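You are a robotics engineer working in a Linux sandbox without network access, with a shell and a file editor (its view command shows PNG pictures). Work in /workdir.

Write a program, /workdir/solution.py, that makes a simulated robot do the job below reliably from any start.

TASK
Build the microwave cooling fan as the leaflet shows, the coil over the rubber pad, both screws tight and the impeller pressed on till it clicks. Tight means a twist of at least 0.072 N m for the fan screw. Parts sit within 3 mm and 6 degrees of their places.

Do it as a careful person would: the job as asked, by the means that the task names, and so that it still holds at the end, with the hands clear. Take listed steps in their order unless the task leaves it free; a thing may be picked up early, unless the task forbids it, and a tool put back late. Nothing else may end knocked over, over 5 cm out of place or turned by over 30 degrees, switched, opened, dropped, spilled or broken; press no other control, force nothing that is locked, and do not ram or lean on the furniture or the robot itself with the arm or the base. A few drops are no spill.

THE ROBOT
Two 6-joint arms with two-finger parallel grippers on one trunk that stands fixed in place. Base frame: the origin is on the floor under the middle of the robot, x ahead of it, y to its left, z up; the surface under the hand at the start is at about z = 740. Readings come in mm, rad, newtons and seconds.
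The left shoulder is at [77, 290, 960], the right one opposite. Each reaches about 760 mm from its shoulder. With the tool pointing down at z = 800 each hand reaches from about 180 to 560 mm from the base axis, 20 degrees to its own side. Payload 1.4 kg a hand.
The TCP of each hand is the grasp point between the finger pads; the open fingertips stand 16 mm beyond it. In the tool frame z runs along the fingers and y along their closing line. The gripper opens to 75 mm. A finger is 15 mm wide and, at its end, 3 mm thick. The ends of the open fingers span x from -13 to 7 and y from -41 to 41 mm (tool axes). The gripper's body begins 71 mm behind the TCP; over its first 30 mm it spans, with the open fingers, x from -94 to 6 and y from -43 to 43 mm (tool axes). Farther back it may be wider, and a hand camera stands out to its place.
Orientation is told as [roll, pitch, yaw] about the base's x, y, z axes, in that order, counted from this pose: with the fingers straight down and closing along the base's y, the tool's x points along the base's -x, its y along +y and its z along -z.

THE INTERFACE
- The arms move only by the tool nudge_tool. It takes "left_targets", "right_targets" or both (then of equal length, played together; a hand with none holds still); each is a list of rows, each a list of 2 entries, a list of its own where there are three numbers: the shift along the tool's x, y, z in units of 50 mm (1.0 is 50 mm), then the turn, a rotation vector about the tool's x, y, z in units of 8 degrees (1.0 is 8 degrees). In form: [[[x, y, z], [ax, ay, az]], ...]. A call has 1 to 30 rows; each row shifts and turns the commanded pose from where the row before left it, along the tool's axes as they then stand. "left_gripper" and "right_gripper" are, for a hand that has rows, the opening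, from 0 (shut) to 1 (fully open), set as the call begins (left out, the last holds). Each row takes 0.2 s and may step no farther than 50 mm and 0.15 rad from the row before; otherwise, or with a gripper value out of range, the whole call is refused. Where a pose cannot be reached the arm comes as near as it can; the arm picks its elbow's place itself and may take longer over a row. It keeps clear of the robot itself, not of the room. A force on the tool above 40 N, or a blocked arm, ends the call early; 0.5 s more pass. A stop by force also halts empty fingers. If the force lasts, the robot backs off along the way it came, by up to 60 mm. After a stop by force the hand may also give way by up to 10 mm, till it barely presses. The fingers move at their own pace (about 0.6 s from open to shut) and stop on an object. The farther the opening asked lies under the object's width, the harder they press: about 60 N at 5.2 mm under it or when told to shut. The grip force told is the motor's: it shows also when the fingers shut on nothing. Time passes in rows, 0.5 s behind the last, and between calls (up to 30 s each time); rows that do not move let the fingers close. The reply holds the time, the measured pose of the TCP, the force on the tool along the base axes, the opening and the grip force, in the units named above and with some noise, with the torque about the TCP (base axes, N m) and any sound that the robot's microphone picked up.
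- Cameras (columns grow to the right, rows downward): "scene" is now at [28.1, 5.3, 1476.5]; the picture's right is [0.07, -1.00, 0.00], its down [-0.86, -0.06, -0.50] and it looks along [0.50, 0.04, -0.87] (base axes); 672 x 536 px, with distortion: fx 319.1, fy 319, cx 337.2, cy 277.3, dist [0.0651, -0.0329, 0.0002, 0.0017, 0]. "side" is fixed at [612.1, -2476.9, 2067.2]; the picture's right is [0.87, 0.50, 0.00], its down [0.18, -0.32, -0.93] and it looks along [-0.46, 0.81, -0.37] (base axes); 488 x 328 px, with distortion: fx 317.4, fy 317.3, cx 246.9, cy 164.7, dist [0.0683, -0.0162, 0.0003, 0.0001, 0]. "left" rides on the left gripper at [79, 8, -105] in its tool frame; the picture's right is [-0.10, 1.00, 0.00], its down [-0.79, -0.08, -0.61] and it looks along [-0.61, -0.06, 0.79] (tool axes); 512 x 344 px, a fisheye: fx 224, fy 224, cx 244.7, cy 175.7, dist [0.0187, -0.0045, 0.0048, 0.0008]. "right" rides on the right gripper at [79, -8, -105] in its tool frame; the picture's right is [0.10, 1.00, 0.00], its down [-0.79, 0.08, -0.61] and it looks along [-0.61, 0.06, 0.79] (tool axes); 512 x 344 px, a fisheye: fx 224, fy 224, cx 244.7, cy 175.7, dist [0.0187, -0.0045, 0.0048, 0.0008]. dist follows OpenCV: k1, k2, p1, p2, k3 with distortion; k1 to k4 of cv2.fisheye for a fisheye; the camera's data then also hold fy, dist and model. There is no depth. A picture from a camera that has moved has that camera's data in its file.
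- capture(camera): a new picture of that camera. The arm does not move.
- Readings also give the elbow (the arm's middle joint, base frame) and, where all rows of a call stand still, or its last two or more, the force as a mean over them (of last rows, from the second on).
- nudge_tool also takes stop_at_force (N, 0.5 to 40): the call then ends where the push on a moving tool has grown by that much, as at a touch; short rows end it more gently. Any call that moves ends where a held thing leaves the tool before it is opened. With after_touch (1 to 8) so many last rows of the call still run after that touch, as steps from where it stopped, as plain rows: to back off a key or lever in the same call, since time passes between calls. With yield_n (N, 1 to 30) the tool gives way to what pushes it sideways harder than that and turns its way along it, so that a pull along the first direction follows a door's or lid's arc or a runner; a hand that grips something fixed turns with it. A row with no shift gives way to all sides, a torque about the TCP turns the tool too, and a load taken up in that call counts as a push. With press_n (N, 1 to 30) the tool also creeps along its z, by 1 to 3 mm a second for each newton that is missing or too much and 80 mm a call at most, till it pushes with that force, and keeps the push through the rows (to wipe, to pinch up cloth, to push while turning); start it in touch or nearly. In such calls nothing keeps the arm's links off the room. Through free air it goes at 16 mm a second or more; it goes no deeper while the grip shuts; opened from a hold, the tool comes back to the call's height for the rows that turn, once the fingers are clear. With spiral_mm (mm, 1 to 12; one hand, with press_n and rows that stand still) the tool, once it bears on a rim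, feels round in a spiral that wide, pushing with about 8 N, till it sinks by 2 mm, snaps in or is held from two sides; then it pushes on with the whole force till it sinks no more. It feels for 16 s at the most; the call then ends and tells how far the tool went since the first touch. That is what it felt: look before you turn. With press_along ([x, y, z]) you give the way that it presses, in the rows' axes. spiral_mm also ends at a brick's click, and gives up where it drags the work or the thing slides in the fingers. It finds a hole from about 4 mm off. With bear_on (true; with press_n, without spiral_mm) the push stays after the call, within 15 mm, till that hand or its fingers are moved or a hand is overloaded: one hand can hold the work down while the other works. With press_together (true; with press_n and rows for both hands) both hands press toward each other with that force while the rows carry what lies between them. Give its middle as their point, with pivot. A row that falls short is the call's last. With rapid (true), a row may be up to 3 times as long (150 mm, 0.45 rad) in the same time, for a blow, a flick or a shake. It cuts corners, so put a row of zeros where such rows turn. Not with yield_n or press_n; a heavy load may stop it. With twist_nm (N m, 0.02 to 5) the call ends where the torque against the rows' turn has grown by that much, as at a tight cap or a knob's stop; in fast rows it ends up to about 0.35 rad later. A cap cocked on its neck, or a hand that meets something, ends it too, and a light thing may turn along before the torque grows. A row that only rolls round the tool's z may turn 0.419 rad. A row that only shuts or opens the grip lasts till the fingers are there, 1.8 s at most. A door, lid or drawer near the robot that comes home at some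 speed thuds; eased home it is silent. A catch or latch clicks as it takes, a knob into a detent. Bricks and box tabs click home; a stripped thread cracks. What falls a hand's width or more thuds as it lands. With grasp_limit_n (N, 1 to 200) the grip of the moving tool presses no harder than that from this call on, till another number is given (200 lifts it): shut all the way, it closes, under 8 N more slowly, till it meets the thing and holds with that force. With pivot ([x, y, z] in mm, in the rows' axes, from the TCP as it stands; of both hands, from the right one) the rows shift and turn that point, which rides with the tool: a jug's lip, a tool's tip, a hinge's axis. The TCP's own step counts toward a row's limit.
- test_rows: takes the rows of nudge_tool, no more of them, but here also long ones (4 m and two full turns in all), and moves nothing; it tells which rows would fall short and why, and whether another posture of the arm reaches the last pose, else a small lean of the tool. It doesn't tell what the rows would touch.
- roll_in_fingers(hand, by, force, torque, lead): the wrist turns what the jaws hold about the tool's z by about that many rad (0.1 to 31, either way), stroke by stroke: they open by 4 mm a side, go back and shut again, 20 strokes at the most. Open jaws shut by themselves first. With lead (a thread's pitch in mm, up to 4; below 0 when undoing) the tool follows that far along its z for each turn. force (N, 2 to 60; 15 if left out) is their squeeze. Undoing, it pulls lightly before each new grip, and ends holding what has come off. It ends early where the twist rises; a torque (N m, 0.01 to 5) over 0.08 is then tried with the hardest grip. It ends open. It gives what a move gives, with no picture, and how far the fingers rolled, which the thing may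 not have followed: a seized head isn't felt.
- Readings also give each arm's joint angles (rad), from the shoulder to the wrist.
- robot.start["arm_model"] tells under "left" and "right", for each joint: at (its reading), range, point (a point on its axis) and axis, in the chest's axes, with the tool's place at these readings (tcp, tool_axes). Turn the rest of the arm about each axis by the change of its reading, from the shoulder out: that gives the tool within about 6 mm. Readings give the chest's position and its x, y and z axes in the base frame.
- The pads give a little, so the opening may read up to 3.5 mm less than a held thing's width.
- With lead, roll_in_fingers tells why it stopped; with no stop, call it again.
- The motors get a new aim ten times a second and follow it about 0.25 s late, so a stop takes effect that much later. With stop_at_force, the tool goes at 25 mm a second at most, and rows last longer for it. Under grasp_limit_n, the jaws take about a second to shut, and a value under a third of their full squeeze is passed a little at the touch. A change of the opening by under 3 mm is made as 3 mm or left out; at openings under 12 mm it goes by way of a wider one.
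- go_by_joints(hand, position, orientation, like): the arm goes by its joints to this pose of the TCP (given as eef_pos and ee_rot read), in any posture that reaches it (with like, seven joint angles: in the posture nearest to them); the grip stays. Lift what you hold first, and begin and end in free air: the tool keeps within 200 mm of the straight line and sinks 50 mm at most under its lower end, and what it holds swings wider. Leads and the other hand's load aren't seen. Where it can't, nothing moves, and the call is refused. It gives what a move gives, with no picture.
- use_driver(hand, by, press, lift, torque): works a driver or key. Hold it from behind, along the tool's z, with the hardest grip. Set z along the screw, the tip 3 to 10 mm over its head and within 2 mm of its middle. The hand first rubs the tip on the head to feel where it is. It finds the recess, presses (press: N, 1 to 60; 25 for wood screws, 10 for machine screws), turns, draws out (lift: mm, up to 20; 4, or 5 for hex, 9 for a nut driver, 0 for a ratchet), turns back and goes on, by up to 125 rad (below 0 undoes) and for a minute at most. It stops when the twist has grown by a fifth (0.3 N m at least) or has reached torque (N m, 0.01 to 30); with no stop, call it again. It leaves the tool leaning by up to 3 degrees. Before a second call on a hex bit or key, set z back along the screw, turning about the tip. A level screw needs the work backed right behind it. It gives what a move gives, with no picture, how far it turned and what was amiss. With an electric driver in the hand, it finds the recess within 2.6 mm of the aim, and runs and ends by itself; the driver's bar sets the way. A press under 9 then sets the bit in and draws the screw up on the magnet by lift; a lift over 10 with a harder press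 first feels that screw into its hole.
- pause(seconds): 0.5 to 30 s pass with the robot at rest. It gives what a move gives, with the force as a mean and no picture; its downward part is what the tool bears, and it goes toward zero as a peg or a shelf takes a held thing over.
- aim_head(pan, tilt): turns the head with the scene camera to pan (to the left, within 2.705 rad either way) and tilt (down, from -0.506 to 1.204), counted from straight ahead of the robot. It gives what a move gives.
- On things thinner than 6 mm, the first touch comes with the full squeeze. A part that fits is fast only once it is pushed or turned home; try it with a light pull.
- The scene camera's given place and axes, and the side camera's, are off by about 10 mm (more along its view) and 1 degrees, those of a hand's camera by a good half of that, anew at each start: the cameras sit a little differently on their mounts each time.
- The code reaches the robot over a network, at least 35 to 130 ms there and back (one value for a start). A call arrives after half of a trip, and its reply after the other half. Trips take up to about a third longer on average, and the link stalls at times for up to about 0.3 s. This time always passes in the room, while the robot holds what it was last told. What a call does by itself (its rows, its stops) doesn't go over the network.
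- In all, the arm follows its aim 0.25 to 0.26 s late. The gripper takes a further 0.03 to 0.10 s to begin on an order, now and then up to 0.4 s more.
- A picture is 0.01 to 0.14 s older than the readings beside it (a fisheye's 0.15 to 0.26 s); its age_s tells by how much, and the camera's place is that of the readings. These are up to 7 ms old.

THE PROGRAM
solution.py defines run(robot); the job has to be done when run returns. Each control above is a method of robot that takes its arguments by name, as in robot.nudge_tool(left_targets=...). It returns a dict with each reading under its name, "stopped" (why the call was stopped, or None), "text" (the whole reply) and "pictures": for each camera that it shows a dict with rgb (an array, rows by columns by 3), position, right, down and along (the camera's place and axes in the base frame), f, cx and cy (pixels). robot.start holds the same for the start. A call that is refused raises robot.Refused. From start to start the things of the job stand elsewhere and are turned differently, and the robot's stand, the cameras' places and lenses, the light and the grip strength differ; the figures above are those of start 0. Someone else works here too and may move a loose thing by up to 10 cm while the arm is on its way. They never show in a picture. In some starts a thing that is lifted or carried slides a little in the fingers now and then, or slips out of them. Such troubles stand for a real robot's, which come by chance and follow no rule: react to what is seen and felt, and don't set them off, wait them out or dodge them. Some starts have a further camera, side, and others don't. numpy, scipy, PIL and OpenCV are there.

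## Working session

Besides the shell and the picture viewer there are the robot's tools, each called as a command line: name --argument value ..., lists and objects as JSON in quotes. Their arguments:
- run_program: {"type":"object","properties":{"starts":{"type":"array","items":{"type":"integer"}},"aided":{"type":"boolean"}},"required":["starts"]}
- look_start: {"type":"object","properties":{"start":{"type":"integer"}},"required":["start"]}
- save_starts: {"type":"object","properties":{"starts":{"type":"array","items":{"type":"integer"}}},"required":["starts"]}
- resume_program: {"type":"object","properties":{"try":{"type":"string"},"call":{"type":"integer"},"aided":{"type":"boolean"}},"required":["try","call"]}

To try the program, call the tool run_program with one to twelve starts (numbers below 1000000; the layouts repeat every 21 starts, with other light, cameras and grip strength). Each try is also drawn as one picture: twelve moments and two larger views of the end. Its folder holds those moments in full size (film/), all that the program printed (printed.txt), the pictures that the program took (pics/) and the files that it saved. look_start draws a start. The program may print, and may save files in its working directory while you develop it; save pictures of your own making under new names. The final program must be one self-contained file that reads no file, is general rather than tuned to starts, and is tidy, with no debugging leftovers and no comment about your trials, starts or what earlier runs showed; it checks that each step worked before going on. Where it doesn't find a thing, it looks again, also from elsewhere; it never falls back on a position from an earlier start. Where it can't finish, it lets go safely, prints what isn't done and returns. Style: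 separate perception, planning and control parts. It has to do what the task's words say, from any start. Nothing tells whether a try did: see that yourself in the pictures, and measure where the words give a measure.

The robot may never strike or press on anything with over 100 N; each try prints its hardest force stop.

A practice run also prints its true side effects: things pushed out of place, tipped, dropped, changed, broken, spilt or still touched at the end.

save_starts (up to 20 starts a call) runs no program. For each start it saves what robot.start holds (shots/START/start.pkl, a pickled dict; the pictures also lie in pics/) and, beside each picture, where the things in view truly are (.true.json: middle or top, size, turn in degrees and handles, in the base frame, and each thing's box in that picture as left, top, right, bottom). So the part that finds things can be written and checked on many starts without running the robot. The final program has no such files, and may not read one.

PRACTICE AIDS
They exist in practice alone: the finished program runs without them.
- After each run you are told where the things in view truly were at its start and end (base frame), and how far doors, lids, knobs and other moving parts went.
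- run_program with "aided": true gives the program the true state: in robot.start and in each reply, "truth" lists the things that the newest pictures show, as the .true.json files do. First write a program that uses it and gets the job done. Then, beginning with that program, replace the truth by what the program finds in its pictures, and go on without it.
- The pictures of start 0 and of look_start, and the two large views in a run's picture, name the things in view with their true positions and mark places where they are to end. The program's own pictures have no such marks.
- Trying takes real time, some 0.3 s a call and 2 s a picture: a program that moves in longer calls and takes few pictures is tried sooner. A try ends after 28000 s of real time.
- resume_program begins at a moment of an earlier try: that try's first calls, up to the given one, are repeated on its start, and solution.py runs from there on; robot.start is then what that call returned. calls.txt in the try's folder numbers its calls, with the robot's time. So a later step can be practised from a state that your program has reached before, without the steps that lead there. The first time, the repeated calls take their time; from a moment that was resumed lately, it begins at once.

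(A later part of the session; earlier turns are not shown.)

```bash
cd /workdir; cat src/55_swing.py src/60_arm.py
```

```text
# ======================================================================
# Planning: turning a screw with the wrist
# ======================================================================

SCREW_PAD = np.array([2.5, 0.0, 14.0])
SCREW_OPENING = 15.5


@dataclass
class Swing:
    """A posture round a screw, and the range of the last joint over which the wrist alone can turn it."""

    arm: object
    joints: np.ndarray
    rolls: np.ndarray
    cost: float


def wrist_path(arm, joints, axis, rolls):
    """Postures that differ in the wrist alone, one for each roll, and keep the pads on a vertical axis."""
    path = np.tile(joints, (len(rolls), 1))
    path[:, 5] = rolls
    for _ in range(5):
        pads = apply(arm.calibration.tool(path), SCREW_PAD)
        effects = arm.kinematics.jacobian(path, pads)[:, :2, 3:5]
        path[:, 3:5] += np.linalg.solve(effects, (axis - pads)[:, :2, None])[..., 0]
    return path


def plan_swing(arm, foot, obstacles, relief):
    """The best strokes round a screw that stands on this spot, among these points of the assembly; or None."""
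    outward = foot - arm.kinematics.root
    facing = turn(2, np.arctan2(outward[1], outward[0]))
    upright = turn(1, -np.arctan2(Kinematics.HAND[0] + SCREW_PAD[0], Kinematics.HAND[2] + SCREW_PAD[2])) @ TOOL_DOWN
    rolls, swings = np.arange(-1.8, 1.85, 0.1), []
    for forward, sideways in itertools.product(np.arange(-0.12, 0.45, 0.06), (-0.08, 0, 0.08)):
        tool = shift(*foot + 3 * UP) @ facing @ turn(1, -forward) @ turn(0, sideways) @ upright @ shift(*-SCREW_PAD)
        joints, margin = arm.calibration.joints(tool)
        if min(margin, arm.calibration.joints(moved(tool, 18 * UP))[1]) < 0.025:
            continue
        path = wrist_path(arm, joints, foot, rolls)
        tools = arm.calibration.tool(path)
        lowest = Hand.lowest(tools, SCREW_OPENING)
        highest = apply(tools, [(SCREW_PAD[0], y, Hand.TIP + Hand.SKIN) for y in (-4.3, 4.3)])[..., 2].max(-1)
        tools[:, 2, 3] += foot[2] - lowest
        room = Hand.shape(SCREW_OPENING).distance(apply(inverse(tools), obstacles)).min(-1)
        usable = (room > 0.3) & (arm.kinematics.margin(path) > 0.02) & (relief.grade(moved(tools, 35 * UP), SCREW_OPENING) > 0)
        stretch = 4 * max(1 - arm.kinematics.bend(joints) / 0.65, 0)
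        shunned = np.zeros(len(path)) + 0.3 * mishap_cost(arm, path)
        for first, last in itertools.combinations(range(len(rolls)), 2):
            window = slice(first, last + 1)
            if 5 <= last - first <= 18 and usable[window].all():
                cover = SCREW_HEAD - highest[window].max() + lowest[window].min()
                cost = (15 / (last - first) + 0.8 * max(3.2 - cover, 0) ** 2 + stretch ** 2
                        + 0.25 * max(2.5 - room[window].min(), 0) ** 2 + shunned[window].max())
                swings.append(Swing(arm, path[(first + last) // 2], rolls[window], cost))
                swings[-1].info=(forward,sideways,cover,room[window].min(),arm.kinematics.bend(joints)) #DBG
    return cheapest(swings)


def plan_screwing(arms, bench, screw):
    """The best way to turn a screw that stands in its place in the assembly, or None."""
    others = [thing for thing, built in zip(bench.assembly[1:], bench.built) if built is not screw]
    foot = apply(bench.base.frame, np.r_[screw.frame[:2, 3], BRIDGE_TOP])
    points = np.vstack([apply(thing.frame, thing.part.shape.skin) for thing in others])
    obstacles = points[points[:, 2] > foot[2] + 1.5][::3]
    return cheapest(plan_swing(arm, foot, obstacles, bench.relief()) for arm in arms)

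# ======================================================================
# Control: the arm
# ======================================================================

class Slack:
    """Learns how far each joint's command has to lead the joint: friction, sag and the load's weight."""

    STIFFNESS = np.array([80.0, 80.0, 80.0, 10.0, 10.0, 10.0])
    NOISE = np.array([2.5, 4.0, 5.0, 4.0, 2.0, 2.0]) * 1e-3

    def __init__(self, kinematics):
        self.kinematics = kinematics
        self.state = np.r_[0, -4, -2, 0, 0, 0, 10, 27, 18, 22, 20, 19, 0] * 1e-3
        self.covariance = np.diag(np.r_[1.5, 4, 4, 3, 2, 2, 1.5, 3, 3, 3, 2, 2, 0] ** 2 * 1e-6)
        self.rest = np.zeros(6)

    def _terms(self, q, sense):
        weight = 9.81e-3 * self.kinematics.jacobian(q)[2] / self.STIFFNESS
        friction = np.ones(6)
        friction[1] += 0.06 * (self.kinematics.gravity_torques(q)[1] - 8)
        return np.c_[np.eye(6), np.diag(sense * friction), weight]

    def lead(self, q, sense=0.0):
        return self._terms(q, sense) @ self.state + self.rest * (1 - np.abs(sense))

    def friction(self, q):
        return (self.lead(q, np.ones(6)) - self.lead(q, -np.ones(6))) / 2

    def learn_creep(self, creep):
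        """The big joints were to stand still, but have crept this far."""
        self.rest[:3] = np.clip(self.rest[:3] - 1.5 * creep[:3], -0.016, 0.016)

    def learn(self, q, sense, lead):
        terms = self._terms(q, sense)[sense != 0]
        if len(terms):
            self.covariance[:6, :6] += np.diag((0.15 * self.NOISE) ** 2)
            spread = terms @ self.covariance @ terms.T + np.diag(self.NOISE[sense != 0] ** 2)
            bound = 2.5 * np.sqrt(np.diag(spread))
            gain = self.covariance @ terms.T @ np.linalg.inv(spread)
            self.state = self.state + gain @ np.clip(lead[sense != 0] - terms @ self.state, -bound, bound)
            self.covariance = self.covariance - gain @ terms @ self.covariance

    def carry(self, mass):
        self.state[12] = mass
        self.covariance[12] = self.covariance[:, 12] = 0
        self.covariance[12, 12] = (0.3 * mass) ** 2


class Arm:
    """Moves one hand along paths of true poses."""

    ROW_MM, ROW_RAD, MOST_ROWS = 50.0, np.radians(8), 30
    LONGEST_MM, LONGEST_RAD = 48.0, 0.145
    SMALLEST_MOVE, MOST_STRAIN = 0.002, 0.14
    TRIM_NOISE = np.array([0, 0, 0, 4.0, 1.8, 3.0]) * 1e-3
    LASH = np.array([1.5, 0.01, 0.01, 0.5, 0.8, 0.7]) * 1e-3
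    WIND_UP = np.array([0.15, 0.05, 0.06, 0.06, 0.08, 0.07])

    def __init__(self, robot, side):
        self.robot, self.side = robot, side
        self.kinematics = Kinematics(side, robot.start)
        self.slack = Slack(self.kinematics)
        self.trim_lead, self.trims = np.array([0, 0, 0, 2.5, -1.3, -5.0]) * 1e-3, np.zeros(6)
        self.in_step = False
        self.heard = ""
        self.load = None
        self.mishaps = []
        self.aim = self._pose_in(robot.start)
        self.motors, self.sense = self.kinematics.solve(self.aim), np.zeros(6)
        self._read(robot.start)
        view = robot.start["pictures"][side]
        axes = Rotation.from_matrix(np.array([view["right"], view["down"], view["along"]]).T).as_matrix()
        self.calibration = Calibration(self.kinematics, inverse(self.aim) @ pose(axes, view["position"]))

    @property
    def tool(self):
        return self.calibration.tool(self.joints)

    @property
    def lowest(self):
        """The height of the fingertips."""
        return Hand.lowest(self.tool, self.opening)

    @property
    def has_heard_click(self):
        return "snap" in self.heard or "click" in self.heard

    def _pose_in(self, reply):
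        axes = Rotation.from_euler("xyz", reply[self.side + "_ee_rot"]).as_matrix()
        return pose(axes, reply[self.side + "_eef_pos"]) @ TOOL_DOWN

    def _read(self, reply):
        self.reply = reply
        self.opening = reply[self.side + "_gripper_width"]
        self.squeeze = reply[self.side + "_gripper_force"] #DBG
        self.moment = reply[self.side + "_moment"][2]
        angles = self.kinematics.own_angles(np.array(reply[self.side + "_joint angles"])[Kinematics.REAL_JOINTS])
        motors = self.kinematics.refine(angles, self._pose_in(reply))
        self.sense = np.clip(self.sense + (motors - self.motors) / self.LASH, -1, 1)
        self.motors = motors
        strain = np.clip(self.kinematics.solve(self.aim) - motors, -0.08, 0.08)
        self.joints = motors - self.LASH * self.sense - self.WIND_UP * strain

    def photograph(self):
        return Picture(self.robot.capture(camera=self.side)["pictures"][self.side], self)

    def rows(self, aims, stretch):
        rows = []
        for aim in aims:
            twist = to_twist(inverse(self.aim) @ aim)
            count = int(max(norm(twist[:3]) / self.LONGEST_MM, norm(twist[3:]) / self.LONGEST_RAD) / stretch) + 1
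            for stop in [blend(self.aim, aim, (i + 1) / count) for i in range(count)]:
                twist = to_twist(inverse(self.aim) @ stop)
                rows.append([(twist[:3] / self.ROW_MM).tolist(), (twist[3:] / self.ROW_RAD).tolist()])
                self.aim = stop
        return rows

    def command(self, joint_rows, opening=None, **options):
        """Sends joint commands, one for each row."""
        rows = self.rows(self.kinematics.forward(self.kinematics.within_limits(np.array(joint_rows))),
                         3 if options.get("rapid") else 1)
        if opening is not None:
            options[self.side + "_gripper"] = float(np.clip(opening / Hand.FULL_OPENING, 0, 1))
        for first in range(0, len(rows), self.MOST_ROWS):
            reply = self.robot.nudge_tool(**{self.side + "_targets": rows[first:first + self.MOST_ROWS]}, **options)
            self.heard += reply["text"]
            stopped = str(reply["stopped"] or "")
            if stopped:
                self.aim = self._pose_in(reply)
            self.in_step &= not stopped and "out of reach" not in reply["text"]
            self._read(reply)
            if "left the tool" in stopped or self.load and self.opening < self.load.least_opening:
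                raise Slipped(f"the {self.side} hand has lost its hold")
            if stopped:
                raise Stopped(f"the {self.side} arm was stopped: {stopped}")

    def resynchronise(self):
        """Gives an absolute command, so that the commanded pose is known. The hand must be in free air."""
        if not self.in_step:
            aim = self.kinematics.forward(self.joints)
            angles = Rotation.from_matrix((aim @ TOOL_DOWN)[:3, :3]).as_euler("xyz")
            try:
                reply = self.robot.go_by_joints(hand=self.side, position=aim[:3, 3].tolist(), orientation=angles.tolist())
            except self.robot.Refused:
                return
            self.aim, self.in_step = aim, True
            self._read(reply)

    def _timed(self, path, speed):
        """Joint positions along a path, one for each row, slower toward both its ends."""
        tools = self.kinematics.forward(path)
        turns = norm(rotation_vector(tools[:-1, :3, :3].swapaxes(1, 2) @ tools[1:, :3, :3]))
        along = np.r_[0, np.cumsum(np.maximum(norm(np.diff(tools[:, :3, 3], axis=0)), 330 * turns))]
        marks = np.linspace(0, along[-1], 200)
        speeds = np.minimum(speed, np.minimum(45 + 3.5 * marks, 18 + 4 * marks[::-1]))
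        times = np.r_[0, np.cumsum(np.diff(marks) / speeds[1:])]
        stops = np.interp(np.linspace(0, times[-1], 2 + int(times[-1] / 0.2))[1:], times, marks)
        return np.stack([np.interp(stops, along, angles) for angles in path.T], -1)

    def follow(self, path, speed=225.0, press=0.0, free=True, wait=0, **options):
        """Follows a path of joint angles, leading each joint by its friction.

        The hand first waits for some rows, and at the end the shoulder pushes on downward by press (mm).
        """
        reached, sense, travelled = self.joints, np.zeros(6), np.zeros(6)
        commands = []
        for q in self._timed(np.vstack([reached, path]), speed):
            way = np.where(np.abs(q - reached) > self.SMALLEST_MOVE, np.sign(q - reached), sense)
            step = np.where(way * (q - reached) > 0, q - reached, 0)
            reached, travelled, sense = reached + step, np.where(way == sense, travelled, 0) + step, way
            commands.append(reached + self.slack.lead(q, sense))
        first = np.sign(np.round((commands[0] - self.joints - self.slack.lead(self.joints)) / 0.01))
        start = [self.joints + self.slack.lead(self.joints, share * first) for share in [0.0] * wait + [0.7]]
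        end = [commands[-1], commands[-1], reached + self.slack.lead(reached)]
        if press:
            end = [commands[-1], commands[-1] + self._lowering(press / 2)] + [self._pressing(reached, press)] * 2
        self.command(start + commands + end, **options)
        if free and not press and self.kinematics.bend(reached) > 0.45:
            self.slack.learn(reached, sense * (np.abs(travelled) > 0.012), commands[-1] - self.joints)

    def line_to(self, goal, start=None):
        start = self.tool if start is None else start
        path = straight(self.calibration, start, goal)
        if path is None:
            ends, margins = self.calibration.joints(np.array([start, goal]))
            if margins[1] < 0.005:
                raise Failed(f"the {self.side} arm does not reach there")
            return joint_line(*ends)
        return path

    def glide(self, *goals, speed=120.0, **options):
        """Goes in straight lines through these poses."""
        self.follow(np.vstack([self.line_to(goal, start) for start, goal in zip((None, *goals), goals)]), speed, **options)

    def land(self, *goals, speed=80.0, tolerance=3.5):
        """Glides, and comes anew from a little higher while it ends too far off."""
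        target = apply(goals[-1], Hand.PAD)
        for attempt in range(3):
            self.glide(*goals, speed=speed)
            error = apply(self.tool, Hand.PAD) - target
            say('     land', now(), error, 'bend %.2f'%self.kinematics.bend(self.joints)) #DBG
            if norm(error) < tolerance + 1.5 * attempt:
                return
            self.rise(10 - min(error[2], 5))
            goals = [moved(goals[-1], -0.6 * np.clip(error, -5, 5))]

    def sweep(self, path, opening=None, press=0.0):
        """Sets the fingers, then turns the wrist quickly along a path. The shoulder may press down meanwhile."""
        stops = np.vstack([self.joints, path[(len(path) - 1) % 2::2]])
        senses = np.clip(np.diff(stops, axis=0) * (0, 0, 0, 1, 1, 1) / self.SMALLEST_MOVE, -1, 1) + SHOULDER * bool(press)
        rows = [q + self.slack.lead(q, sense) + self._lowering(press) for q, sense in zip(stops[1:], senses)]
        start = np.r_[path[0, :3], self.joints[3:]]
        waiting = [] if opening is None else [start + self.slack.lead(start)] * 3
        self.command(waiting + rows + rows[-1:], opening, rapid=True)

    def grip(self, opening, **options):
        """Shuts or opens the fingers, the arm's command staying as it is."""
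        self.command([self.kinematics.solve(self.aim)], opening, **options)

    def take(self, load):
        self.load = load
        self.slack.carry(load.part.mass)

    def release(self, opening):
        self.load = None
        self.slack.carry(0.0)
        self.grip(min(opening, Hand.FULL_OPENING), grasp_limit_n=200)

    def rise(self, height, speed=120.0):
        """Goes straight up, or by the shoulder where that is out of reach."""
        path = straight(self.calibration, self.tool, raised(self.calibration, self.tool, height))
        self.follow(joint_line(self.joints, self.joints - self._lowering(height)) if path is None else path, speed, free=False)

    def _lowering(self, depth):
        """The turn of the shoulder that lowers the hand by this much."""
        return SHOULDER * depth / -self.kinematics.jacobian(self.joints)[2, 1]

    def _yielding(self, q, force):
        """How far the joints give under a force that the fingertips exert."""
        return self.kinematics.jacobian(q, apply(self.kinematics.forward(q), Hand.PAD))[:3].T @ force * 1e-3 / Slack.STIFFNESS

    def _pressing(self, q, depth):
        """The command that presses down by the shoulder while friction keeps the other joints still."""
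        lowering = self._lowering(depth)
        braced = self._yielding(q, -UP)
        bound = 0.6 * self.slack.friction(q)
        return q + self.slack.lead(q, SHOULDER) + lowering + np.clip(braced * lowering[1] / braced[1], -bound, bound) * (1 - SHOULDER)

    def _lowered_to(self, point, height):
        """The joint angles at which the shoulder alone has brought a point of the hand to this height."""
        q = self.joints
        for _ in range(3):
            place = apply(self.calibration.tool(q), point)
            q = q + SHOULDER * (height - place[2]) / self.kinematics.jacobian(q, place)[2, 1]
        return q

    def hover_for(self, goal, gap):
        """The pose from which the shoulder alone lowers the hand to the goal."""
        q, _ = self.calibration.joints(goal)
        return self.calibration.tool(q + SHOULDER * gap / self.kinematics.jacobian(q)[2, 1])

    def trim(self, goal, point, tolerance, span=0.0, tries=3, level=False):
        """Corrects with the wrist where a point of the hand will come down, or where it is if it stays level.

        The span (mm) weighs the hand's turn. Returns how far (mm) it still misses.
        """
        target = apply(goal, point)
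        weights = np.array([1, 1, 0, 9, 9, span])
        for attempt in range(tries + 1):
            q = self.joints if level else self._lowered_to(point, target[2])
            tool = self.calibration.tool(q)
            error = weights * np.r_[target - apply(tool, point), rotation_vector(goal[:3, :3] @ tool[:3, :3].T)]
            miss = norm(error[[0, 1, 5]])
            if miss < tolerance * (1 + 0.25 * attempt) or attempt == tries:
                return miss
            effects = self.kinematics.jacobian(q, target)
            effects = weights[:, None] * (effects - (not level) * np.outer(effects[:, 1], effects[2] / effects[2, 1]))
            steps = [np.linalg.solve(e.T @ e + np.diag([1, 1, 1, 1, 1, 60.0]), e.T @ error)
                     for e in (effects * np.r_[0, 0, 0, used] for used in itertools.product((0, 1), repeat=3))]
            self._step_wrist(min(steps[1:], key=lambda step: norm(error - effects @ step) ** 2 + 60 * step[5] ** 2
                                 + (norm(effects.T) ** 2) @ (self.TRIM_NOISE * (step != 0)) ** 2))

    def _step_wrist(self, step):
        """Lands wrist joints finely: each backs off, and then comes to its goal from the same side as ever."""
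        q, motors, used = self.joints, self.motors, 1.0 * (step != 0)
        back = q + step - 0.018 * used + self.slack.lead(q, -used)
        stroke = q + step + self.slack.lead(q, used) + self.trim_lead * used
        self.command([back] * (2 if np.abs(step).max() < 0.03 else 3) + [stroke] * 3 + [q + step + self.slack.lead(q)])
        say('     wrist', now(), self.side, (step*1e3).round()[3:], 'short', ((q+step-self.joints)*used*1e3).round(1)[3:], 'lead', ((self.trim_lead+self.slack.lead(q,used))*1e3).round()[3:], 'creep', ((self.motors-motors)*1e3).round(1)[:3], 'rest', (self.slack.rest*1e3).round()[:3]) #DBG
        self.slack.learn_creep(self.motors - motors)
        self.trims += used
        self.trim_lead += used * np.clip(q + step - self.joints, -0.012, 0.012) / np.clip(self.trims + 0.5, 1, 4)

    def dip(self, point, height, press, opening=None):
        """Lowers a point of the hand to this height by the shoulder alone, and presses on by some mm."""
        q, end = self.joints, self._pressing(self._lowered_to(point, height), press)
        start = q + self.slack.lead(q, SHOULDER)
        self.command([start + share * (end - start) for share in (0.15, 0.45, 0.75, 1, 1)], opening)

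    def rub(self, strength=3.0):
        """Keeps pressing while it pushes sideways all round, ever harder, till the part finds its guide."""
        pressing = self.kinematics.solve(self.aim)
        angles, forces = np.arange(14) * 1.87, np.linspace(1.2, strength, 14)
        self.command([pressing + self._yielding(self.joints, force * np.array([np.cos(a), np.sin(a), 0])) * (1, 0, 1, 1, 1, 6)
                      for a, force in zip(angles, forces)] + [pressing])

    def push(self, force, rows=5):
        """Presses down with this force (N), aslant only as far as the wrist would be overstrained otherwise."""
        q, start = self.joints, self.kinematics.solve(self.aim)
        yielding, sideways = self._yielding(q, -force * UP), np.array([self._yielding(q, way) for way in np.eye(3)[:2]]).T
        excess = (yielding - np.clip(yielding, -self.MOST_STRAIN, self.MOST_STRAIN))[3:5]
        yielding -= sideways @ np.linalg.lstsq(sideways[3:5], excess, rcond=0.2)[0]
        end = q + self.slack.lead(q, np.clip(yielding / self.slack.friction(q), -1, 1) * (SHOULDER + 0.5 * (1 - SHOULDER))) + yielding
        self.command(np.linspace(start, end, rows + 1)[1:])

    def ease(self, rows=2):
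        """Takes the strain off the arm where it is."""
        self.command(np.linspace(self.kinematics.solve(self.aim), self.joints + self.slack.lead(self.joints), rows + 1)[1:])
```

```bash
cd /workdir; cat src/70_scout.py src/80_handle.py
```

```text
# ======================================================================
# Control: moving about and looking round
# ======================================================================

class Crew:
    """The two arms at the bench. One works while the other waits at its side."""

    # Poses of the left hand (x, y, yaw, pitch), high and near the robot; the right hand's are mirrored.
    WAITING = (255, 470, 0.5, 0.0)
    FIRST_VIEWS = ((300, 400, 0, -0.55), (320, 270, -0.5, -0.35), (290, 240, 0, 0.1), (330, 110, 0, -0.55),
                   (300, 40, -0.9, 0), (275, 300, 0, -0.1), WAITING)
    HEIGHT = 950.0

    def __init__(self, robot):
        self.arms = [Arm(robot, side) for side in SIDES]
        self.bench = Bench()
        self.pictures = []
        self.working = None

    def posture(self, arm, x, y, yaw, pitch):
        side = np.sign(arm.kinematics.root[1])
        return arm.calibration.joints(tool_pose((x, side * y, self.HEIGHT), side * yaw, pitch))[0]

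    def travel(self, arm, joints, opening=None):
        """Brings an arm to a posture, over all that stands on the bench."""
        if self.working not in (None, arm):
            self.withdraw()
        self.working = arm
        arm.resynchronise()
        widest = max(opening or 0, arm.opening)
        arm.follow(plan_transit(arm.calibration, self.bench.relief(), arm.joints, joints, widest, arm.load), opening=opening)

    def approach(self, arm, tool, opening=None):
        joints, margin = arm.calibration.joints(tool)
        if margin < 0.01:
            raise Failed(f"the {arm.side} arm does not reach there")
        self.travel(arm, joints, opening)

    def withdraw(self):
        if self.working:
            self.travel(self.working, self.posture(self.working, *self.WAITING))
            self.working = None

    def view(self, arm, target, distance, earlier=()):
        """A picture of a place, in a list; the list is empty if this arm cannot look there."""
        postures = np.array([picture.joints for picture in earlier if picture.arm is arm])
        joints = plan_view(arm, target, self.bench.relief(), distance, postures)
        if joints is None:
            return []
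        self.travel(arm, joints, None if arm.load else Hand.FULL_OPENING)
        return [arm.photograph()]

    def views(self, target, distances):
        """Pictures of a place from several sides, by the working arm unless it is loaded or does not reach."""
        pictures = []
        for arm in sorted(self.arms, key=lambda arm: (arm.load is not None, arm is not self.working)):
            for distance in distances[len(pictures):]:
                pictures += self.view(arm, target, distance, pictures)
        return pictures

    def wake(self):
        """Brings both arms to their sides, and finds how their cameras sit."""
        for arm in self.arms:
            arm.resynchronise()
            arm.follow(joint_line(arm.joints, self.posture(arm, *self.WAITING)), opening=Hand.FULL_OPENING)
            wide = arm.photograph()
            arm.grip(35)
            arm.calibration.find_mount([wide, arm.photograph()])

    def glance(self):
        """Finds the base and the leaflet from near the robot, before any hand goes out over the bench."""
        for arm in self.arms:
            pictures = []
            for view in self.FIRST_VIEWS:
                arm.follow(joint_line(arm.joints, self.posture(arm, *view)), opening=Hand.FULL_OPENING)
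                pictures.append(arm.photograph())
            arm.calibration.find_tint(pictures)
            self.pictures += pictures
        calibrate(self.bench.find_base(self.pictures))
        self.bench.refine(self.pictures, 16)
        self.bench.clutter, self.bench.bare = map_clutter(self.pictures, self.bench.things)
        self.bench.clutter[self.bench.clutter > TABLE_Z + 25] += 55

    def tour(self):
        """Looks at the base from many postures, which calibrates the arms, and over the whole bench."""
        for arm in self.arms:
            pictures = []
            for distance in (290, 330, 270, 310):
                pictures += self.view(arm, self.bench.base.middle, distance, pictures)
            self.pictures += pictures
            self.bench.refine(self.pictures, 8)
            for _ in range(3):
                self.pictures += self.view(arm, least_seen(arm, self.bench, self.pictures), 290)
        self.bench.refine(self.pictures, 8)
        self.bench.survey(self.pictures)
        self.bench.refine(self.pictures, 2)
        self.bench.clutter, self.bench.bare = map_clutter(self.pictures, self.bench.things)

    def seek(self, part, near=None):
        """Looks for a missing part: round a place, then in the first pictures, then afresh all over the bench."""
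        bench, wanted = self.bench, self.bench.missing(part)
        if near is not None:
            bench.find(part, self.views(np.r_[near[:2], TABLE_Z], (280, 250)), Chart.around(near, 140))
        if bench.missing(part) == wanted:
            bench.find(part, self.pictures, ignored=bench.vacated)
        if bench.missing(part) == wanted:
            pictures = []
            for arm in sorted(self.arms, key=lambda arm: arm is not self.working):
                for _ in range(5):
                    pictures += self.view(arm, least_seen(arm, bench, pictures), 270)
            bench.find(part, pictures)

    def seek_base(self):
        """Makes sure of the base's place, and looks for it anew if it has been moved."""
        pictures = self.views(self.bench.base.middle, (300, 330, 280))
        if all(self.bench.sight_base(picture) is None for picture in pictures):
            self.bench.find_base(pictures)

    def confirm_last_built(self, pictures):
        """Makes sure that the part last put in is there, looking from other sides where it does not show."""
        bench = self.bench
        shown = [bench.shows_last_built(picture) for picture in pictures]
        if not any(shown):
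            shown += [bench.shows_last_built(picture) for picture in self.views(bench.assembly[-1].middle, (230, 260))]
        if not any(shown) and shown.count(False) > 1:
            raise Failed(f"the {bench.built.pop().part.name} is not in its place")


# ======================================================================
# Control: handling the parts
# ======================================================================

SOFT_SQUEEZE = 10.0
GAP = 5.0


def hover(crew, grasp):
    """Brings the fingers over a thing. Returns whether it lies as planned for."""
    arm, thing, planned = grasp.arm, grasp.thing, grasp.thing.frame
    crew.approach(arm, raised(arm.calibration, grasp.tool, PICK_HOVER), grasp.opening)
    if not crew.bench.follow(thing, arm.photograph(), (9, 24)):
        raise Gone(thing)
    change = to_twist(inverse(planned) @ thing.frame)
    return norm(change[3:]) < 0.2 and norm(change[:3]) < 13


def drag(grasp, goal):
    """Sets the shut fingers down behind a thing, and pulls it along the table to the goal."""
    arm, thing, tip = grasp.arm, grasp.thing, Hand.TIP * UP
    pull = (goal - thing.frame)[:3, 3] * (1, 1, 0)
    arm.land(arm.hover_for(grasp.tool, 14), tolerance=5)
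    arm.dip(tip, apply(grasp.tool, tip)[2], 6.0)
    arm.ease()
    arm.glide(moved(arm.tool, pull), speed=40, free=False)
    thing.frame = moved(thing.frame, 0.9 * pull)
    arm.ease()
    arm.rise(PICK_HOVER)


def pick(bench, grasp):
    """Takes up the thing under the fingers."""
    arm, thing = grasp.arm, grasp.thing
    for attempt in range(3):
        in_hand = close_in(bench, grasp)
        error = apply(in_hand, grasp.grip.point) - apply(grasp.in_hand, grasp.grip.point)
        say('   ', now(), 'in hand error', error) #DBG
        if norm(error * (1, 0.6, 0.6)) < 2.0 + 0.8 * attempt:
            break
        arm.rise(16)
    else:
        raise Failed(f"the fingers do not come down round the {thing.part.name}")
    arm.grip(0, grasp_limit_n=SOFT_SQUEEZE if thing.part.soft else 200)
    load = Load(thing.part, grasp.grip, grasp.grip.squared(in_hand), thing.frame)
    say('   ', now(), 'closed %.1f %.1f N'%(arm.opening, arm.squeeze), load.in_hand[:3,3]) #DBG
    if not load.least_opening < arm.opening < grasp.grip.width + 1.5 + 12 * bool(grasp.askew):
        raise Failed(f"the fingers did not get hold of the {thing.part.name}")
    bench.remove(thing)
    arm.take(load)
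    arm.rise(PICK_HOVER - 6)
    say('   ', now(), 'lifted %.1f %.1f N'%(arm.opening, arm.squeeze), screws(arm.robot, 752)) #DBG
    if thing.part is SCREW:
        load.settle_screw(arm.photograph())


def close_in(bench, grasp):
    """Brings the open fingers down round a thing. Returns its pose in the tool's frame."""
    arm, thing = grasp.arm, grasp.thing
    arm.land(arm.hover_for(grasp.tool, GAP * grasp.on_table))
    bench.follow(thing, arm.photograph())
    if arm.trim(grasp.tool, Hand.PAD, 1.0, level=not grasp.on_table) > 4 or not grasp.on_table:
        return inverse(arm.tool) @ thing.frame
    arm.dip(Hand.PAD, apply(grasp.tool, Hand.PAD)[2], 9.0)
    picture = arm.photograph()
    above = arm.lowest - Hand.lowest(grasp.tool, arm.opening)
    say('   ', now(), 'contact above %.1f'%above) #DBG
    if abs(above) < 6:
        lesson = np.clip(0.65 * above, -2, 2)
        thing.frame = moved(along_ray(thing.frame, picture.camera[:3, 3], above), -lesson * UP)
        arm.calibration.lower(lesson)
    bench.follow(thing, picture)
    return inverse(arm.tool) @ thing.frame


def set_down(crew, arm, frame):
    """Puts the load on the table in this pose."""
    load = arm.load
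    crew.approach(arm, moved(frame @ inverse(load.in_hand), PLACE_HOVER * UP))
    load.resight(arm.photograph())
    arm.glide(moved(frame @ inverse(load.in_hand), 1.0 * UP), speed=60, press=6.0)
    thing = load.at(arm.tool)
    thing.frame = moved(frame, (thing.frame - frame)[:3, 3] * (1, 1, 0))
    arm.ease()
    arm.release(arm.opening + 18)
    crew.bench.loose.append(thing)
    arm.rise(PICK_HOVER)


class Fitting:
    """Brings the load of an arm onto its guide, and down to its seat."""

    PRESS = 13.0
    # A picture tells distance poorly, so later tries aim this far beyond the guide or short of it.
    PROBES = (0.0, 0.0, 1.3, -1.3, 2.4, -2.4, 0.0)

    def __init__(self, crew, arm, slot, goal):
        self.crew, self.bench, self.arm, self.slot, self.load = crew, crew.bench, arm, slot, arm.load
        self.base = self.bench.base.frame
        self.turned = (inverse(self.base) @ goal)[:3, :3]
        # Depths under the guide's top: down to the first the part may still rest on it, from the second it is surely in.
        self.resting, self.sunk = {SCREW: (2.0, 6.0), IMPELLER: (2.2, 2.2)}.get(slot.part, (4.5, 4.5))

    def tool_for(self, point):
        """The hand's pose that has the part's origin at this point of the base's frame."""
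        return self.base @ pose(self.turned, point) @ inverse(self.load.in_hand)

    @property
    def place(self):
        """Where the part's origin is in the base's frame."""
        return (inverse(self.base) @ self.arm.tool @ self.load.in_hand)[:3, 3]

    @property
    def depth(self):
        return self.slot.entry - self.place[2]

    @property
    def aside(self):
        """How far the part is off its guide's axis."""
        return (self.place - self.bench.entry(self.slot)) * (1, 1, 0)

    def look(self):
        picture = self.arm.photograph()
        self.load.resight(picture)
        held = self.load.at(picture.tool)
        self.base = self.bench.sight_base(picture, held)
        if self.base is None:
            raise Gone(self.bench.base)
        for thing in self.bench.built:
            if thing.part is self.slot.guide:
                self.bench.sight_built(picture, self.base, thing, held)
        say('   ', now(), 'look: off entry', self.place-self.bench.entry(self.slot), 'turn', (rotation_vector((inverse(self.base)@held.frame)[:3,:3]@self.turned.T)*1e3).round(), 'open %.1f'%self.arm.opening, screws(self.arm.robot)) #DBG
        return picture

    def line_of_sight(self, picture):
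        """From the camera to the part, in the base's frame."""
        return unit(self.place - apply(inverse(self.base), picture.camera[:3, 3]))

    def come_over(self):
        """Brings the part over the assembly."""
        self.crew.approach(self.arm, self.tool_for(self.bench.entry(self.slot) * (1, 1, 0) + (self.bench.top + PLACE_HOVER) * UP))
        self.look()

    def touch_down(self, probe):
        """Lowers the part onto its guide as exactly as may be, and rubs it about if it does not sink."""
        arm, entry = self.arm, self.bench.entry(self.slot)
        over = [self.tool_for(entry * (1, 1, 0) + (self.place[2] - 10) * UP)] * bool(self.depth < -32)
        arm.land(*over, arm.hover_for(self.tool_for(entry), GAP), speed=60)
        beyond = unit(self.line_of_sight(self.look()) * (1, 1, 0))
        goal, origin = self.tool_for(self.bench.entry(self.slot) + probe * beyond), self.load.in_hand[:3, 3]
        miss = arm.trim(goal, origin, 0.35, span=POST_X * self.slot.part.keyed)
        arm.dip(origin, apply(goal, origin)[2], self.PRESS)
        say('   ', now(), 'trim miss %.2f probe %.1f dip depth %.1f'%(miss, probe, self.depth), self.aside[:2]) #DBG
        if self.depth < self.sunk:
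            arm.rub()
            say('   ', now(), 'rub depth %.1f'%self.depth, self.aside[:2]) #DBG
        if self.resting < self.depth < self.sunk:
            arm.dip(origin, apply(arm.tool, origin)[2], self.PRESS)
            arm.rub()
            say('   ', now(), 'rub again depth %.1f'%self.depth, self.aside[:2]) #DBG

    def learn_from_touch(self, picture):
        """The part rests on its guide, so an error in height tells that it is nearer or farther than thought."""
        steepness = self.line_of_sight(picture)[2] ** 2
        rise = self.depth * steepness / (steepness + 0.12)
        self.load.in_hand = inverse(self.arm.tool) @ along_ray(self.load.at(self.arm.tool).frame, picture.camera[:3, 3], rise)

    def engage(self):
        """Feels for the guide, again and again till the part sinks onto it."""
        slot = self.slot
        for probe in self.PROBES:
            self.touch_down(probe)
            picture = self.look()
            if self.depth > self.sunk and slot.part is SCREW and not self.load.tip_is_hidden(picture):
                raise Failed("the screw has passed beside its hole")
            if self.depth > self.sunk and norm(self.aside) < 5.5 and (slot.part is not IMPELLER or self.press_home()):
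                return
            if abs(self.depth) < self.resting:
                self.learn_from_touch(picture)
            elif self.depth > 0 and self.sunk > 4.7:
                self.sunk -= 0.6
            self.arm.rise(13 + max(self.depth, 0))
        raise Failed(f"the {slot.part.name} does not go onto the {slot.guide.name}")

    def press_home(self):
        """Pushes ever harder while the part stays on its guide. Returns whether it has clicked."""
        arm, start = self.arm, self.aside
        arm.heard = ""
        with contextlib.suppress(Stopped):
            for force in (10, 17, 21, 24, 27, 30):
                arm.push(force)
                say('   ', now(), 'push', force, self.place-self.slot.frame[:3,3], (rotation_vector((inverse(self.base)@self.load.at(arm.tool).frame)[:3,:3]@self.turned.T)*1e3).round(), arm.reply[arm.side+'_ft_force']) #DBG
                if arm.has_heard_click or norm(self.aside - start) > 7 or self.place[2] < self.slot.seat - 12:
                    break
        arm.ease(5)
        return arm.has_heard_click

    def seat(self):
        """Slides the part down its guide, shaking it free where it sticks. Returns whether it is home or will drop there."""
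        arm, slot = self.arm, self.slot
        if slot.part in (SCREW, IMPELLER):
            return True
        arm.glide(self.tool_for(slot.frame[:3, 3] + self.aside - np.clip(self.aside, -1, 1) + UP), speed=50, press=7.0)
        for attempt in range(4):
            say('   ', now(), 'seat', self.place-slot.frame[:3,3], arm.reply[arm.side+'_ft_force']) #DBG
            if self.place[2] < slot.seat + (1.0 if slot.part is BLUE_BRIDGE else 4.0):
                return True
            arm.rub(3.0 + attempt)
            arm.push(6.0 if slot.part is BLUE_BRIDGE else 6.0 + 3 * attempt)
        arm.ease()
        self.look()
        return self.place[2] < slot.seat + (10.0 if slot.part in (GROMMET, SPACER, COLLAR) else 3.5)

    def let_go(self):
        arm = self.arm
        self.look() #DBG
        arm.ease()
        self.bench.built.append(Thing(self.slot.part, self.slot.frame @ pose(self.turned if self.slot.part is IMPELLER else None)))
        arm.release(self.load.grip.width + RELEASE_ROOM)
        arm.rise(max(TABLE_Z + self.bench.top + 12 - arm.lowest, 25))

    def run(self):
        self.come_over()
        self.engage()
        if not self.seat():
            raise Failed(f"the {self.slot.part.name} does not go home")
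        self.let_go()
        self.crew.confirm_last_built([self.arm.photograph()])
```

```bash
cd /workdir; cat src/85_screw.py src/90_job.py src/22_hand.py
```

```text
class Screwing:
    """Turns a standing screw down with the fingers, till the wrist feels that it is tight."""

    WIDE = 22.0
    MOST_TURN = 75.0
    # Twists (N m): the first sign of the seat, what is aimed at to be safely over the leaflet's 0.072,
    # and what a tight screw must bear at once under a fresh grip.
    SEATING = 0.04
    TIGHT = 0.12
    FIRM = 0.085

    def __init__(self, crew, screw):
        self.crew, self.bench, self.screw = crew, crew.bench, screw
        self.swing = plan_screwing(crew.arms, crew.bench, screw)
        if self.swing is None:
            raise Failed("no hand can turn the screw where it stands")
        self.arm, self.stance = self.swing.arm, self.swing.joints
        self.foot = apply(self.bench.base.frame, np.r_[screw.frame[:2, 3], BRIDGE_TOP])
        self.touching = -np.inf
        self.idle_moments = []
        say(now(), 'SWING', self.arm.side, self.swing.rolls[[0,-1]], np.array(self.swing.info)) #DBG

    @property
    def path(self):
        return wrist_path(self.arm, self.stance, self.foot, self.swing.rolls)

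    @property
    def twist(self):
        """The twist on the fingers, beyond what the wrist's friction shows in free strokes."""
        return self.arm.moment - np.mean(self.idle_moments)

    @property
    def clearance(self):
        """How high the fingertips are over the bridge."""
        return self.arm.lowest - self.foot[2]

    @property
    def turn_left(self):
        """How far the screw has yet to be turned at the least, by the count of the strokes so far."""
        return (self.screw.frame[2, 3] - SCREW_HOME) / THREAD_PITCH * 2 * np.pi

    def look(self):
        """Finds the screw's axis."""
        base = self.bench.sight_base(self.arm.photograph())
        if base is None:
            raise Gone(self.bench.base)
        self.foot = apply(base, np.r_[self.screw.frame[:2, 3], BRIDGE_TOP])

    def come_round(self):
        """Brings the open fingers down round the head, and feels what it takes to turn the wrist there."""
        arm, tool = self.arm, self.arm.calibration.tool(self.swing.joints)
        self.crew.approach(arm, raised(arm.calibration, tool, 36), self.WIDE)
        self.look()
        tool = moved(tool, self.foot - apply(tool, SCREW_PAD))
        tool = moved(tool, (self.foot[2] + 4.5 - Hand.lowest(tool, SCREW_OPENING)) * UP)
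        arm.land(raised(arm.calibration, tool, 12), tool, speed=60)
        self.stance = arm.joints
        self.look()
        self.wind_back()
        for stretch in np.array_split(self.path[1:], 3):
            arm.sweep(stretch)
            self.idle_moments.append(arm.moment)
        say('    idle', self.idle_moments) #DBG

    def wind_back(self):
        """Opens the fingers and brings them to the start of a stroke, round the head."""
        arm, path, motors = self.arm, self.path, self.arm.motors
        arm.sweep(path[:max(np.searchsorted(path[:, 5], arm.joints[5] - 0.04), 1)][::-1], SCREW_OPENING)
        arm.slack.learn_creep(arm.motors - motors)
        self.stance = arm.joints
        arm.trim(arm.calibration.tool(self.path[0]), SCREW_PAD, 1.8, span=3.0, tries=2, level=True)
        self.back = np.r_[(apply(arm.tool, SCREW_PAD) - self.foot)[:2], self.clearance] #DBG

    def come_down(self, height=0.0):
        """Lowers the open fingers to this height over the bridge, or till they touch it."""
        arm = self.arm
        for _ in range(3):
            above = self.clearance
            if above < (height + 1.5 if height else self.touching + 0.9):
                return
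            arm.dip(SCREW_PAD, apply(arm.tool, SCREW_PAD)[2] - above + height, 0.0 if height else 8.0, SCREW_OPENING - 3.1)
            arm.ease()
            self.stance = arm.joints
            if not height and not 1.5 < self.clearance < above - 0.5:
                self.touching = self.clearance
            say('      down', now(), '%.1f -> %.1f'%(above, self.clearance)) #DBG

    def turn(self, path, opening=None, press=0.0):
        """Turns the head between the shut fingers, and counts how far the screw has come down."""
        arm, before = self.arm, self.arm.tool
        arm.sweep(path, opening, press)
        if arm.opening < 5.5:
            raise Slipped("the fingers have missed the screw's head")
        turned = rotation_vector(arm.tool[:3, :3] @ before[:3, :3].T)[2]
        self.screw.frame = moved(self.screw.frame, turned / (2 * np.pi) * THREAD_PITCH * UP)

    def run_down(self, starting):
        """A quick stroke, pressing while the thread is to take. Returns whether the screw ran freely."""
        arm = self.arm
        self.wind_back()
        self.come_down(4.0 * starting)
        self.turn(self.path[1:], 0, 6.0 * starting)
        say('   ', now(), 't%.0f'%arm.reply['t'], 'back', self.back.round(1), 'end', (apply(arm.tool, SCREW_PAD) - self.foot)[:2].round(1), 'held %.1f'%arm.opening, 'low %.1f'%self.clearance, 'twist %.3f'%self.twist, 'left %.1f'%self.turn_left, screws(arm.robot)) #DBG
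        closing = unit(arm.tool[:3, 1] * (1, 1, 0))
        self.foot = self.foot + 0.3 * closing * ((apply(arm.tool, SCREW_PAD) - self.foot) @ closing)
        if self.twist < self.SEATING:
            self.idle_moments.append(arm.moment)
        return self.twist < self.TIGHT

    def tighten(self, enough):
        """A stroke in short steps, till the twist is enough. Returns how far it went then, or None if it stayed less."""
        arm, twists = self.arm, []
        self.wind_back()
        self.come_down()
        arm.grip(0)
        stance, axis, roll = arm.joints, apply(arm.tool, SCREW_PAD), arm.joints[5] + 0.07
        while roll < self.swing.rolls[-1] + 0.05:
            self.turn(wrist_path(arm, stance, axis, [roll]))
            twists.append(self.twist)
            say('     tighten', now(), self.back.round(1) if len(twists)==1 else '', 'roll %.2f twist %.3f held %.1f low %.1f left %.1f'%(arm.joints[5]-stance[5], self.twist, arm.opening, self.clearance, self.turn_left), screws(arm.robot)) #DBG
            if sum(twists[-2:]) > 2 * enough or sum(twists[-5:]) > 4.2 * enough:
                return roll - stance[5]
            roll += 0.25 if twists[-1] < self.SEATING else 0.12 if twists[-1] < 0.7 * enough else 0.04
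        return None

    def turn_home(self):
        """Quick strokes while the head is surely off its seat, then careful ones till a fresh grip finds it tight."""
        stroke, free, resisted, slips = np.ptp(self.swing.rolls), True, False, 0
        for count in range(int(self.MOST_TURN / stroke)):
            try:
                if free and self.turn_left > stroke + 5.0:
                    free = self.run_down(starting=self.turn_left > 30.0)
                else:
                    went = self.tighten(self.FIRM if resisted else self.TIGHT)
                    if resisted and went is not None and went < 0.45:
                        return
                    resisted = went is not None
                    free = not resisted
                slips = 0
            except Slipped:
                slips, self.touching = slips + 1, -np.inf
                say('    SLIP', now()) #DBG
                if slips > 2:
                    raise
                self.arm.ease()
                self.arm.release(SCREW_OPENING)
                self.look()
        raise Failed("the screw does not get tight")

    def run(self):
        self.come_round()
        self.turn_home()
        self.arm.ease()
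        self.arm.release(self.WIDE - 4)
        self.arm.rise(42)


# ======================================================================
# The job
# ======================================================================

ATTEMPTS = 6


def survey(crew):
    crew.wake()
    crew.glance()
    crew.tour()


def gather(crew):
    for _ in range(6):
        transfer = plan_gathering(crew.arms, crew.bench)
        if transfer is None:
            return
        say(now(), 'PLAN drag', transfer.grasp.thing.part.name, transfer.grasp.arm.side, 'cost %.1f'%transfer.cost, transfer.grasp.thing.middle, 'tilt %.2f'%(np.pi-lean(transfer.grasp.tool))) #DBG
        if hover(crew, transfer.grasp):
            drag(transfer.grasp, transfer.goal)


def fetch(crew, slot):
    """Gets a part for this slot into a hand. Returns the arm and the pose in which the part is to end."""
    bench, detours = crew.bench, 0
    for _ in range(8):
        if not any(thing.part is slot.part for thing in bench.loose):
            crew.seek(slot.part)
        transfer = plan_fetch(crew.arms, bench, slot, detours)
        if transfer is None:
            raise Failed(f"no {slot.part.name} lies within reach")
        grasp = transfer.grasp
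        say(now(), 'PLAN', slot.part.name, grasp.arm.side, 'relay '+grasp.thing.part.name if transfer.relay else '', 'cost %.1f'%transfer.cost, grasp.thing.middle, 'tilt %.2f %.2f'%(np.pi-lean(grasp.tool), np.pi-lean(transfer.goal@inverse(grasp.held))), 'J6 %.1f %.1f'%tuple(grasp.arm.calibration.joints(np.array([grasp.tool,transfer.goal@inverse(grasp.held)]))[0][:,5]), 'bend %.2f %.2f'%(grasp.bend,grasp.arm.kinematics.bend(grasp.arm.calibration.joints(transfer.goal@inverse(grasp.held))[0])), 'grip', grasp.grip and grasp.grip.width) #DBG
        if not hover(crew, grasp):
            continue
        if grasp.grip is None:
            drag(grasp, transfer.goal)
            continue
        pick(bench, grasp)
        if not transfer.relay:
            return grasp.arm, (plan_fitting([present_grasp(grasp.arm)], slot, bench, bench.relief()) or transfer).goal
        set_down(crew, grasp.arm, transfer.goal)
        detours += grasp.thing.part is slot.part
    raise Failed(f"the {slot.part.name} could not be taken up")


def fill(crew, slot):
    if len(crew.bench.built) == LEAFLET.index(slot):
        arm, goal = fetch(crew, slot)
        Fitting(crew, arm, slot, goal).run()


def tighten(crew, slot):
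    Screwing(crew, crew.bench.built[LEAFLET.index(slot)]).run()


def list_steps():
    """The leaflet's steps with their wording. The screws are tightened once both stand in their holes."""
    steps = [(f"fit the {slot.part.name}", fill, slot) for slot in LEAFLET]
    screws = [slot for slot in LEAFLET if slot.part is SCREW]
    after = LEAFLET.index(screws[-1]) + 1
    return steps[:after] + [("tighten a screw", tighten, slot) for slot in screws] + steps[after:]


def get_clear(crew):
    """Lifts the working hand, with its load, off whatever it is at."""
    arm = crew.working
    arm.ease()
    if arm.load is None:
        arm.release(arm.opening + RELEASE_ROOM)
    points = Hand.finger_points(round(arm.opening)) if arm.load is None else arm.load.points
    points = apply(arm.tool, points)
    below = max(crew.bench.relief().widened(12.0)[BENCH.cells(points)].max(), TABLE_Z)
    arm.rise(np.clip(below + 20 - points[:, 2].min(), 15, 130), speed=60)


def recover(crew, trouble):
    """After a mishap: gets the hand clear and empty, and finds again what is no longer where it was."""
    arm, bench, lost = crew.working, crew.bench, None
    if arm:
        if arm.load and (isinstance(trouble, Slipped) or arm.opening < arm.load.least_opening):
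            lost = arm.load.at(arm.tool)
            arm.release(lost.part.grips[0].width + RELEASE_ROOM)
        arm.mishaps.append(arm.joints)
        get_clear(crew)
    if isinstance(trouble, Gone) and trouble.thing is bench.base:
        crew.seek_base()
    elif isinstance(trouble, Gone):
        lost = trouble.thing
        bench.remove(lost)
    for arm in crew.arms:
        if arm.load:
            set_down(crew, arm, plan_parking(arm, bench))
    if lost:
        crew.seek(lost.part, lost.middle)


def persist(crew, step, *arguments):
    """Does a step, starting it anew after each mishap."""
    trouble = None
    for _ in range(ATTEMPTS):
        try:
            if trouble:
                recover(crew, trouble)
            return step(crew, *arguments)
        except Failed as failure:
            print(f"Trouble: {failure}.")
            say(now(), 'TROUBLE', failure); report(crew.arms[0].robot) #DBG
            trouble = failure
    raise trouble


def stand_down(crew):
    """Puts down whatever is still held, and brings the hands to the robot's sides."""
    try:
        if crew.working:
            get_clear(crew)
        for arm in crew.arms:
            if arm.load:
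                set_down(crew, arm, plan_parking(arm, crew.bench))
        crew.withdraw()
    except Failed as failure:
        print(f"The hands could not be withdrawn: {failure}.")


def run(robot):
    crew, steps = Crew(robot), list_steps()
    try:
        survey(crew)
        persist(crew, gather)
        while steps:
            persist(crew, *steps[0][1:])
            steps.pop(0)
        print("The fan is built.")
    except Failed as failure:
        print(f"Given up, as {failure}. Not done: {'; '.join(wording for wording, *_ in steps)}.")
    stand_down(crew)

class Hand:
    """The gripper in the tool's frame."""

    TIP = 16.0
    FRONT = 6.5
    BACK = -4.2
    SKIN = 1.0
    PAD = np.array([0.0, 0.0, 12.0])
    FULL_OPENING = 75.0
    # Up the finger: z, its thickness, the x of its back edge and how far its inner face recedes.
    PROFILE = np.array([[TIP, 2.65, BACK, 0.0], [4.0, 4.75, -15.5, 0.0], [-12.0, 7.55, -30.0, 0.9],
                        [-29.0, 14.6, -45.2, 1.9], [-50.0, 23.2, -64.0, 3.0], [-58.0, 24.5, -72.0, 3.0]])
    CASING = [((-94, 7), (-45, 45), (-101, -70)), ((-78, -10), (-34, 34), (-235, -101)), ((-76, 7), (-45, 45), (-70, -57)),
              ((55, 102), (-31, 31), (-142, -90)), ((-10, 75), (-22, 22), (-150, -122))]
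    CORNERS = np.array([corner for extent in CASING for corner in itertools.product(*extent)], float)

    @classmethod
    def finger(cls, opening, side, levels):
        """Corners of one finger, four at each of the chosen levels of the profile."""
        return np.array([[(x, side * (opening / 2 + y), z) for x, y in
                          ((cls.FRONT, gap), (cls.FRONT, thick), (back, thick), (back, gap))]
                         for z, thick, back, gap in cls.PROFILE[levels]])

    @classmethod
    @lru_cache(maxsize=64)
    def shape(cls, opening):
        shape = Shape()
        for side in (-1, 1):
            corners = cls.finger(opening, side, slice(None))
            shape.block(corners[:3].reshape(-1, 3)).block(corners[2:].reshape(-1, 3))
            shape.line(corners[0, 0], *corners[:5, 1])
            if opening > 30:
                shape.line(corners[0, 0], *corners[:4, 3])
        wide = max(45, opening / 2 + 25)
        shape.block(list(itertools.product((-94, 7), (-wide, wide), (-72, -57))))
        shape.block(list(itertools.product((-12, 7), (-opening / 2 - 1, opening / 2 + 1), (-57, -45))))
        for extent in cls.CASING[:2]:
            shape.block(list(itertools.product(*extent)))
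        return shape

    @classmethod
    @lru_cache(maxsize=64)
    def finger_points(cls, opening):
        """Points all over the fingers, densest at their ends."""
        points = []
        for side in (-1, 1):
            corners = cls.finger(opening, side, slice(None))
            for z in np.r_[16:-12:-4, -12:-60:-7.5]:
                ring = np.apply_along_axis(lambda c: np.interp(-z, -cls.PROFILE[:, 0], c), 0, corners)
                spacing = 4 + (cls.TIP - z) / 14
                points += [ring, *(between(a, b, spacing) for a, b in zip(ring, np.roll(ring, 1, 0)))]
        return np.vstack(points)

    @classmethod
    @lru_cache(maxsize=1)
    def casing_points(cls):
        points = []
        for extent in cls.CASING:
            grid = np.meshgrid(*(np.linspace(a, b, 2 + int((b - a) / 16)) for a, b in extent), indexing="ij")
            grid = np.stack(grid, -1).reshape(-1, 3)
            points.append(grid[(grid[..., None] == extent).any((1, 2))])
        return np.vstack(points)

    @classmethod
    def lowest(cls, tools, opening):
        """The height of the lowest corner of the fingertips."""
        corners = np.vstack([cls.finger(opening, side, [0])[0] for side in (-1, 1)]) + (0, 0, cls.SKIN)
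        return apply(tools, corners)[..., 2].min(-1)
```

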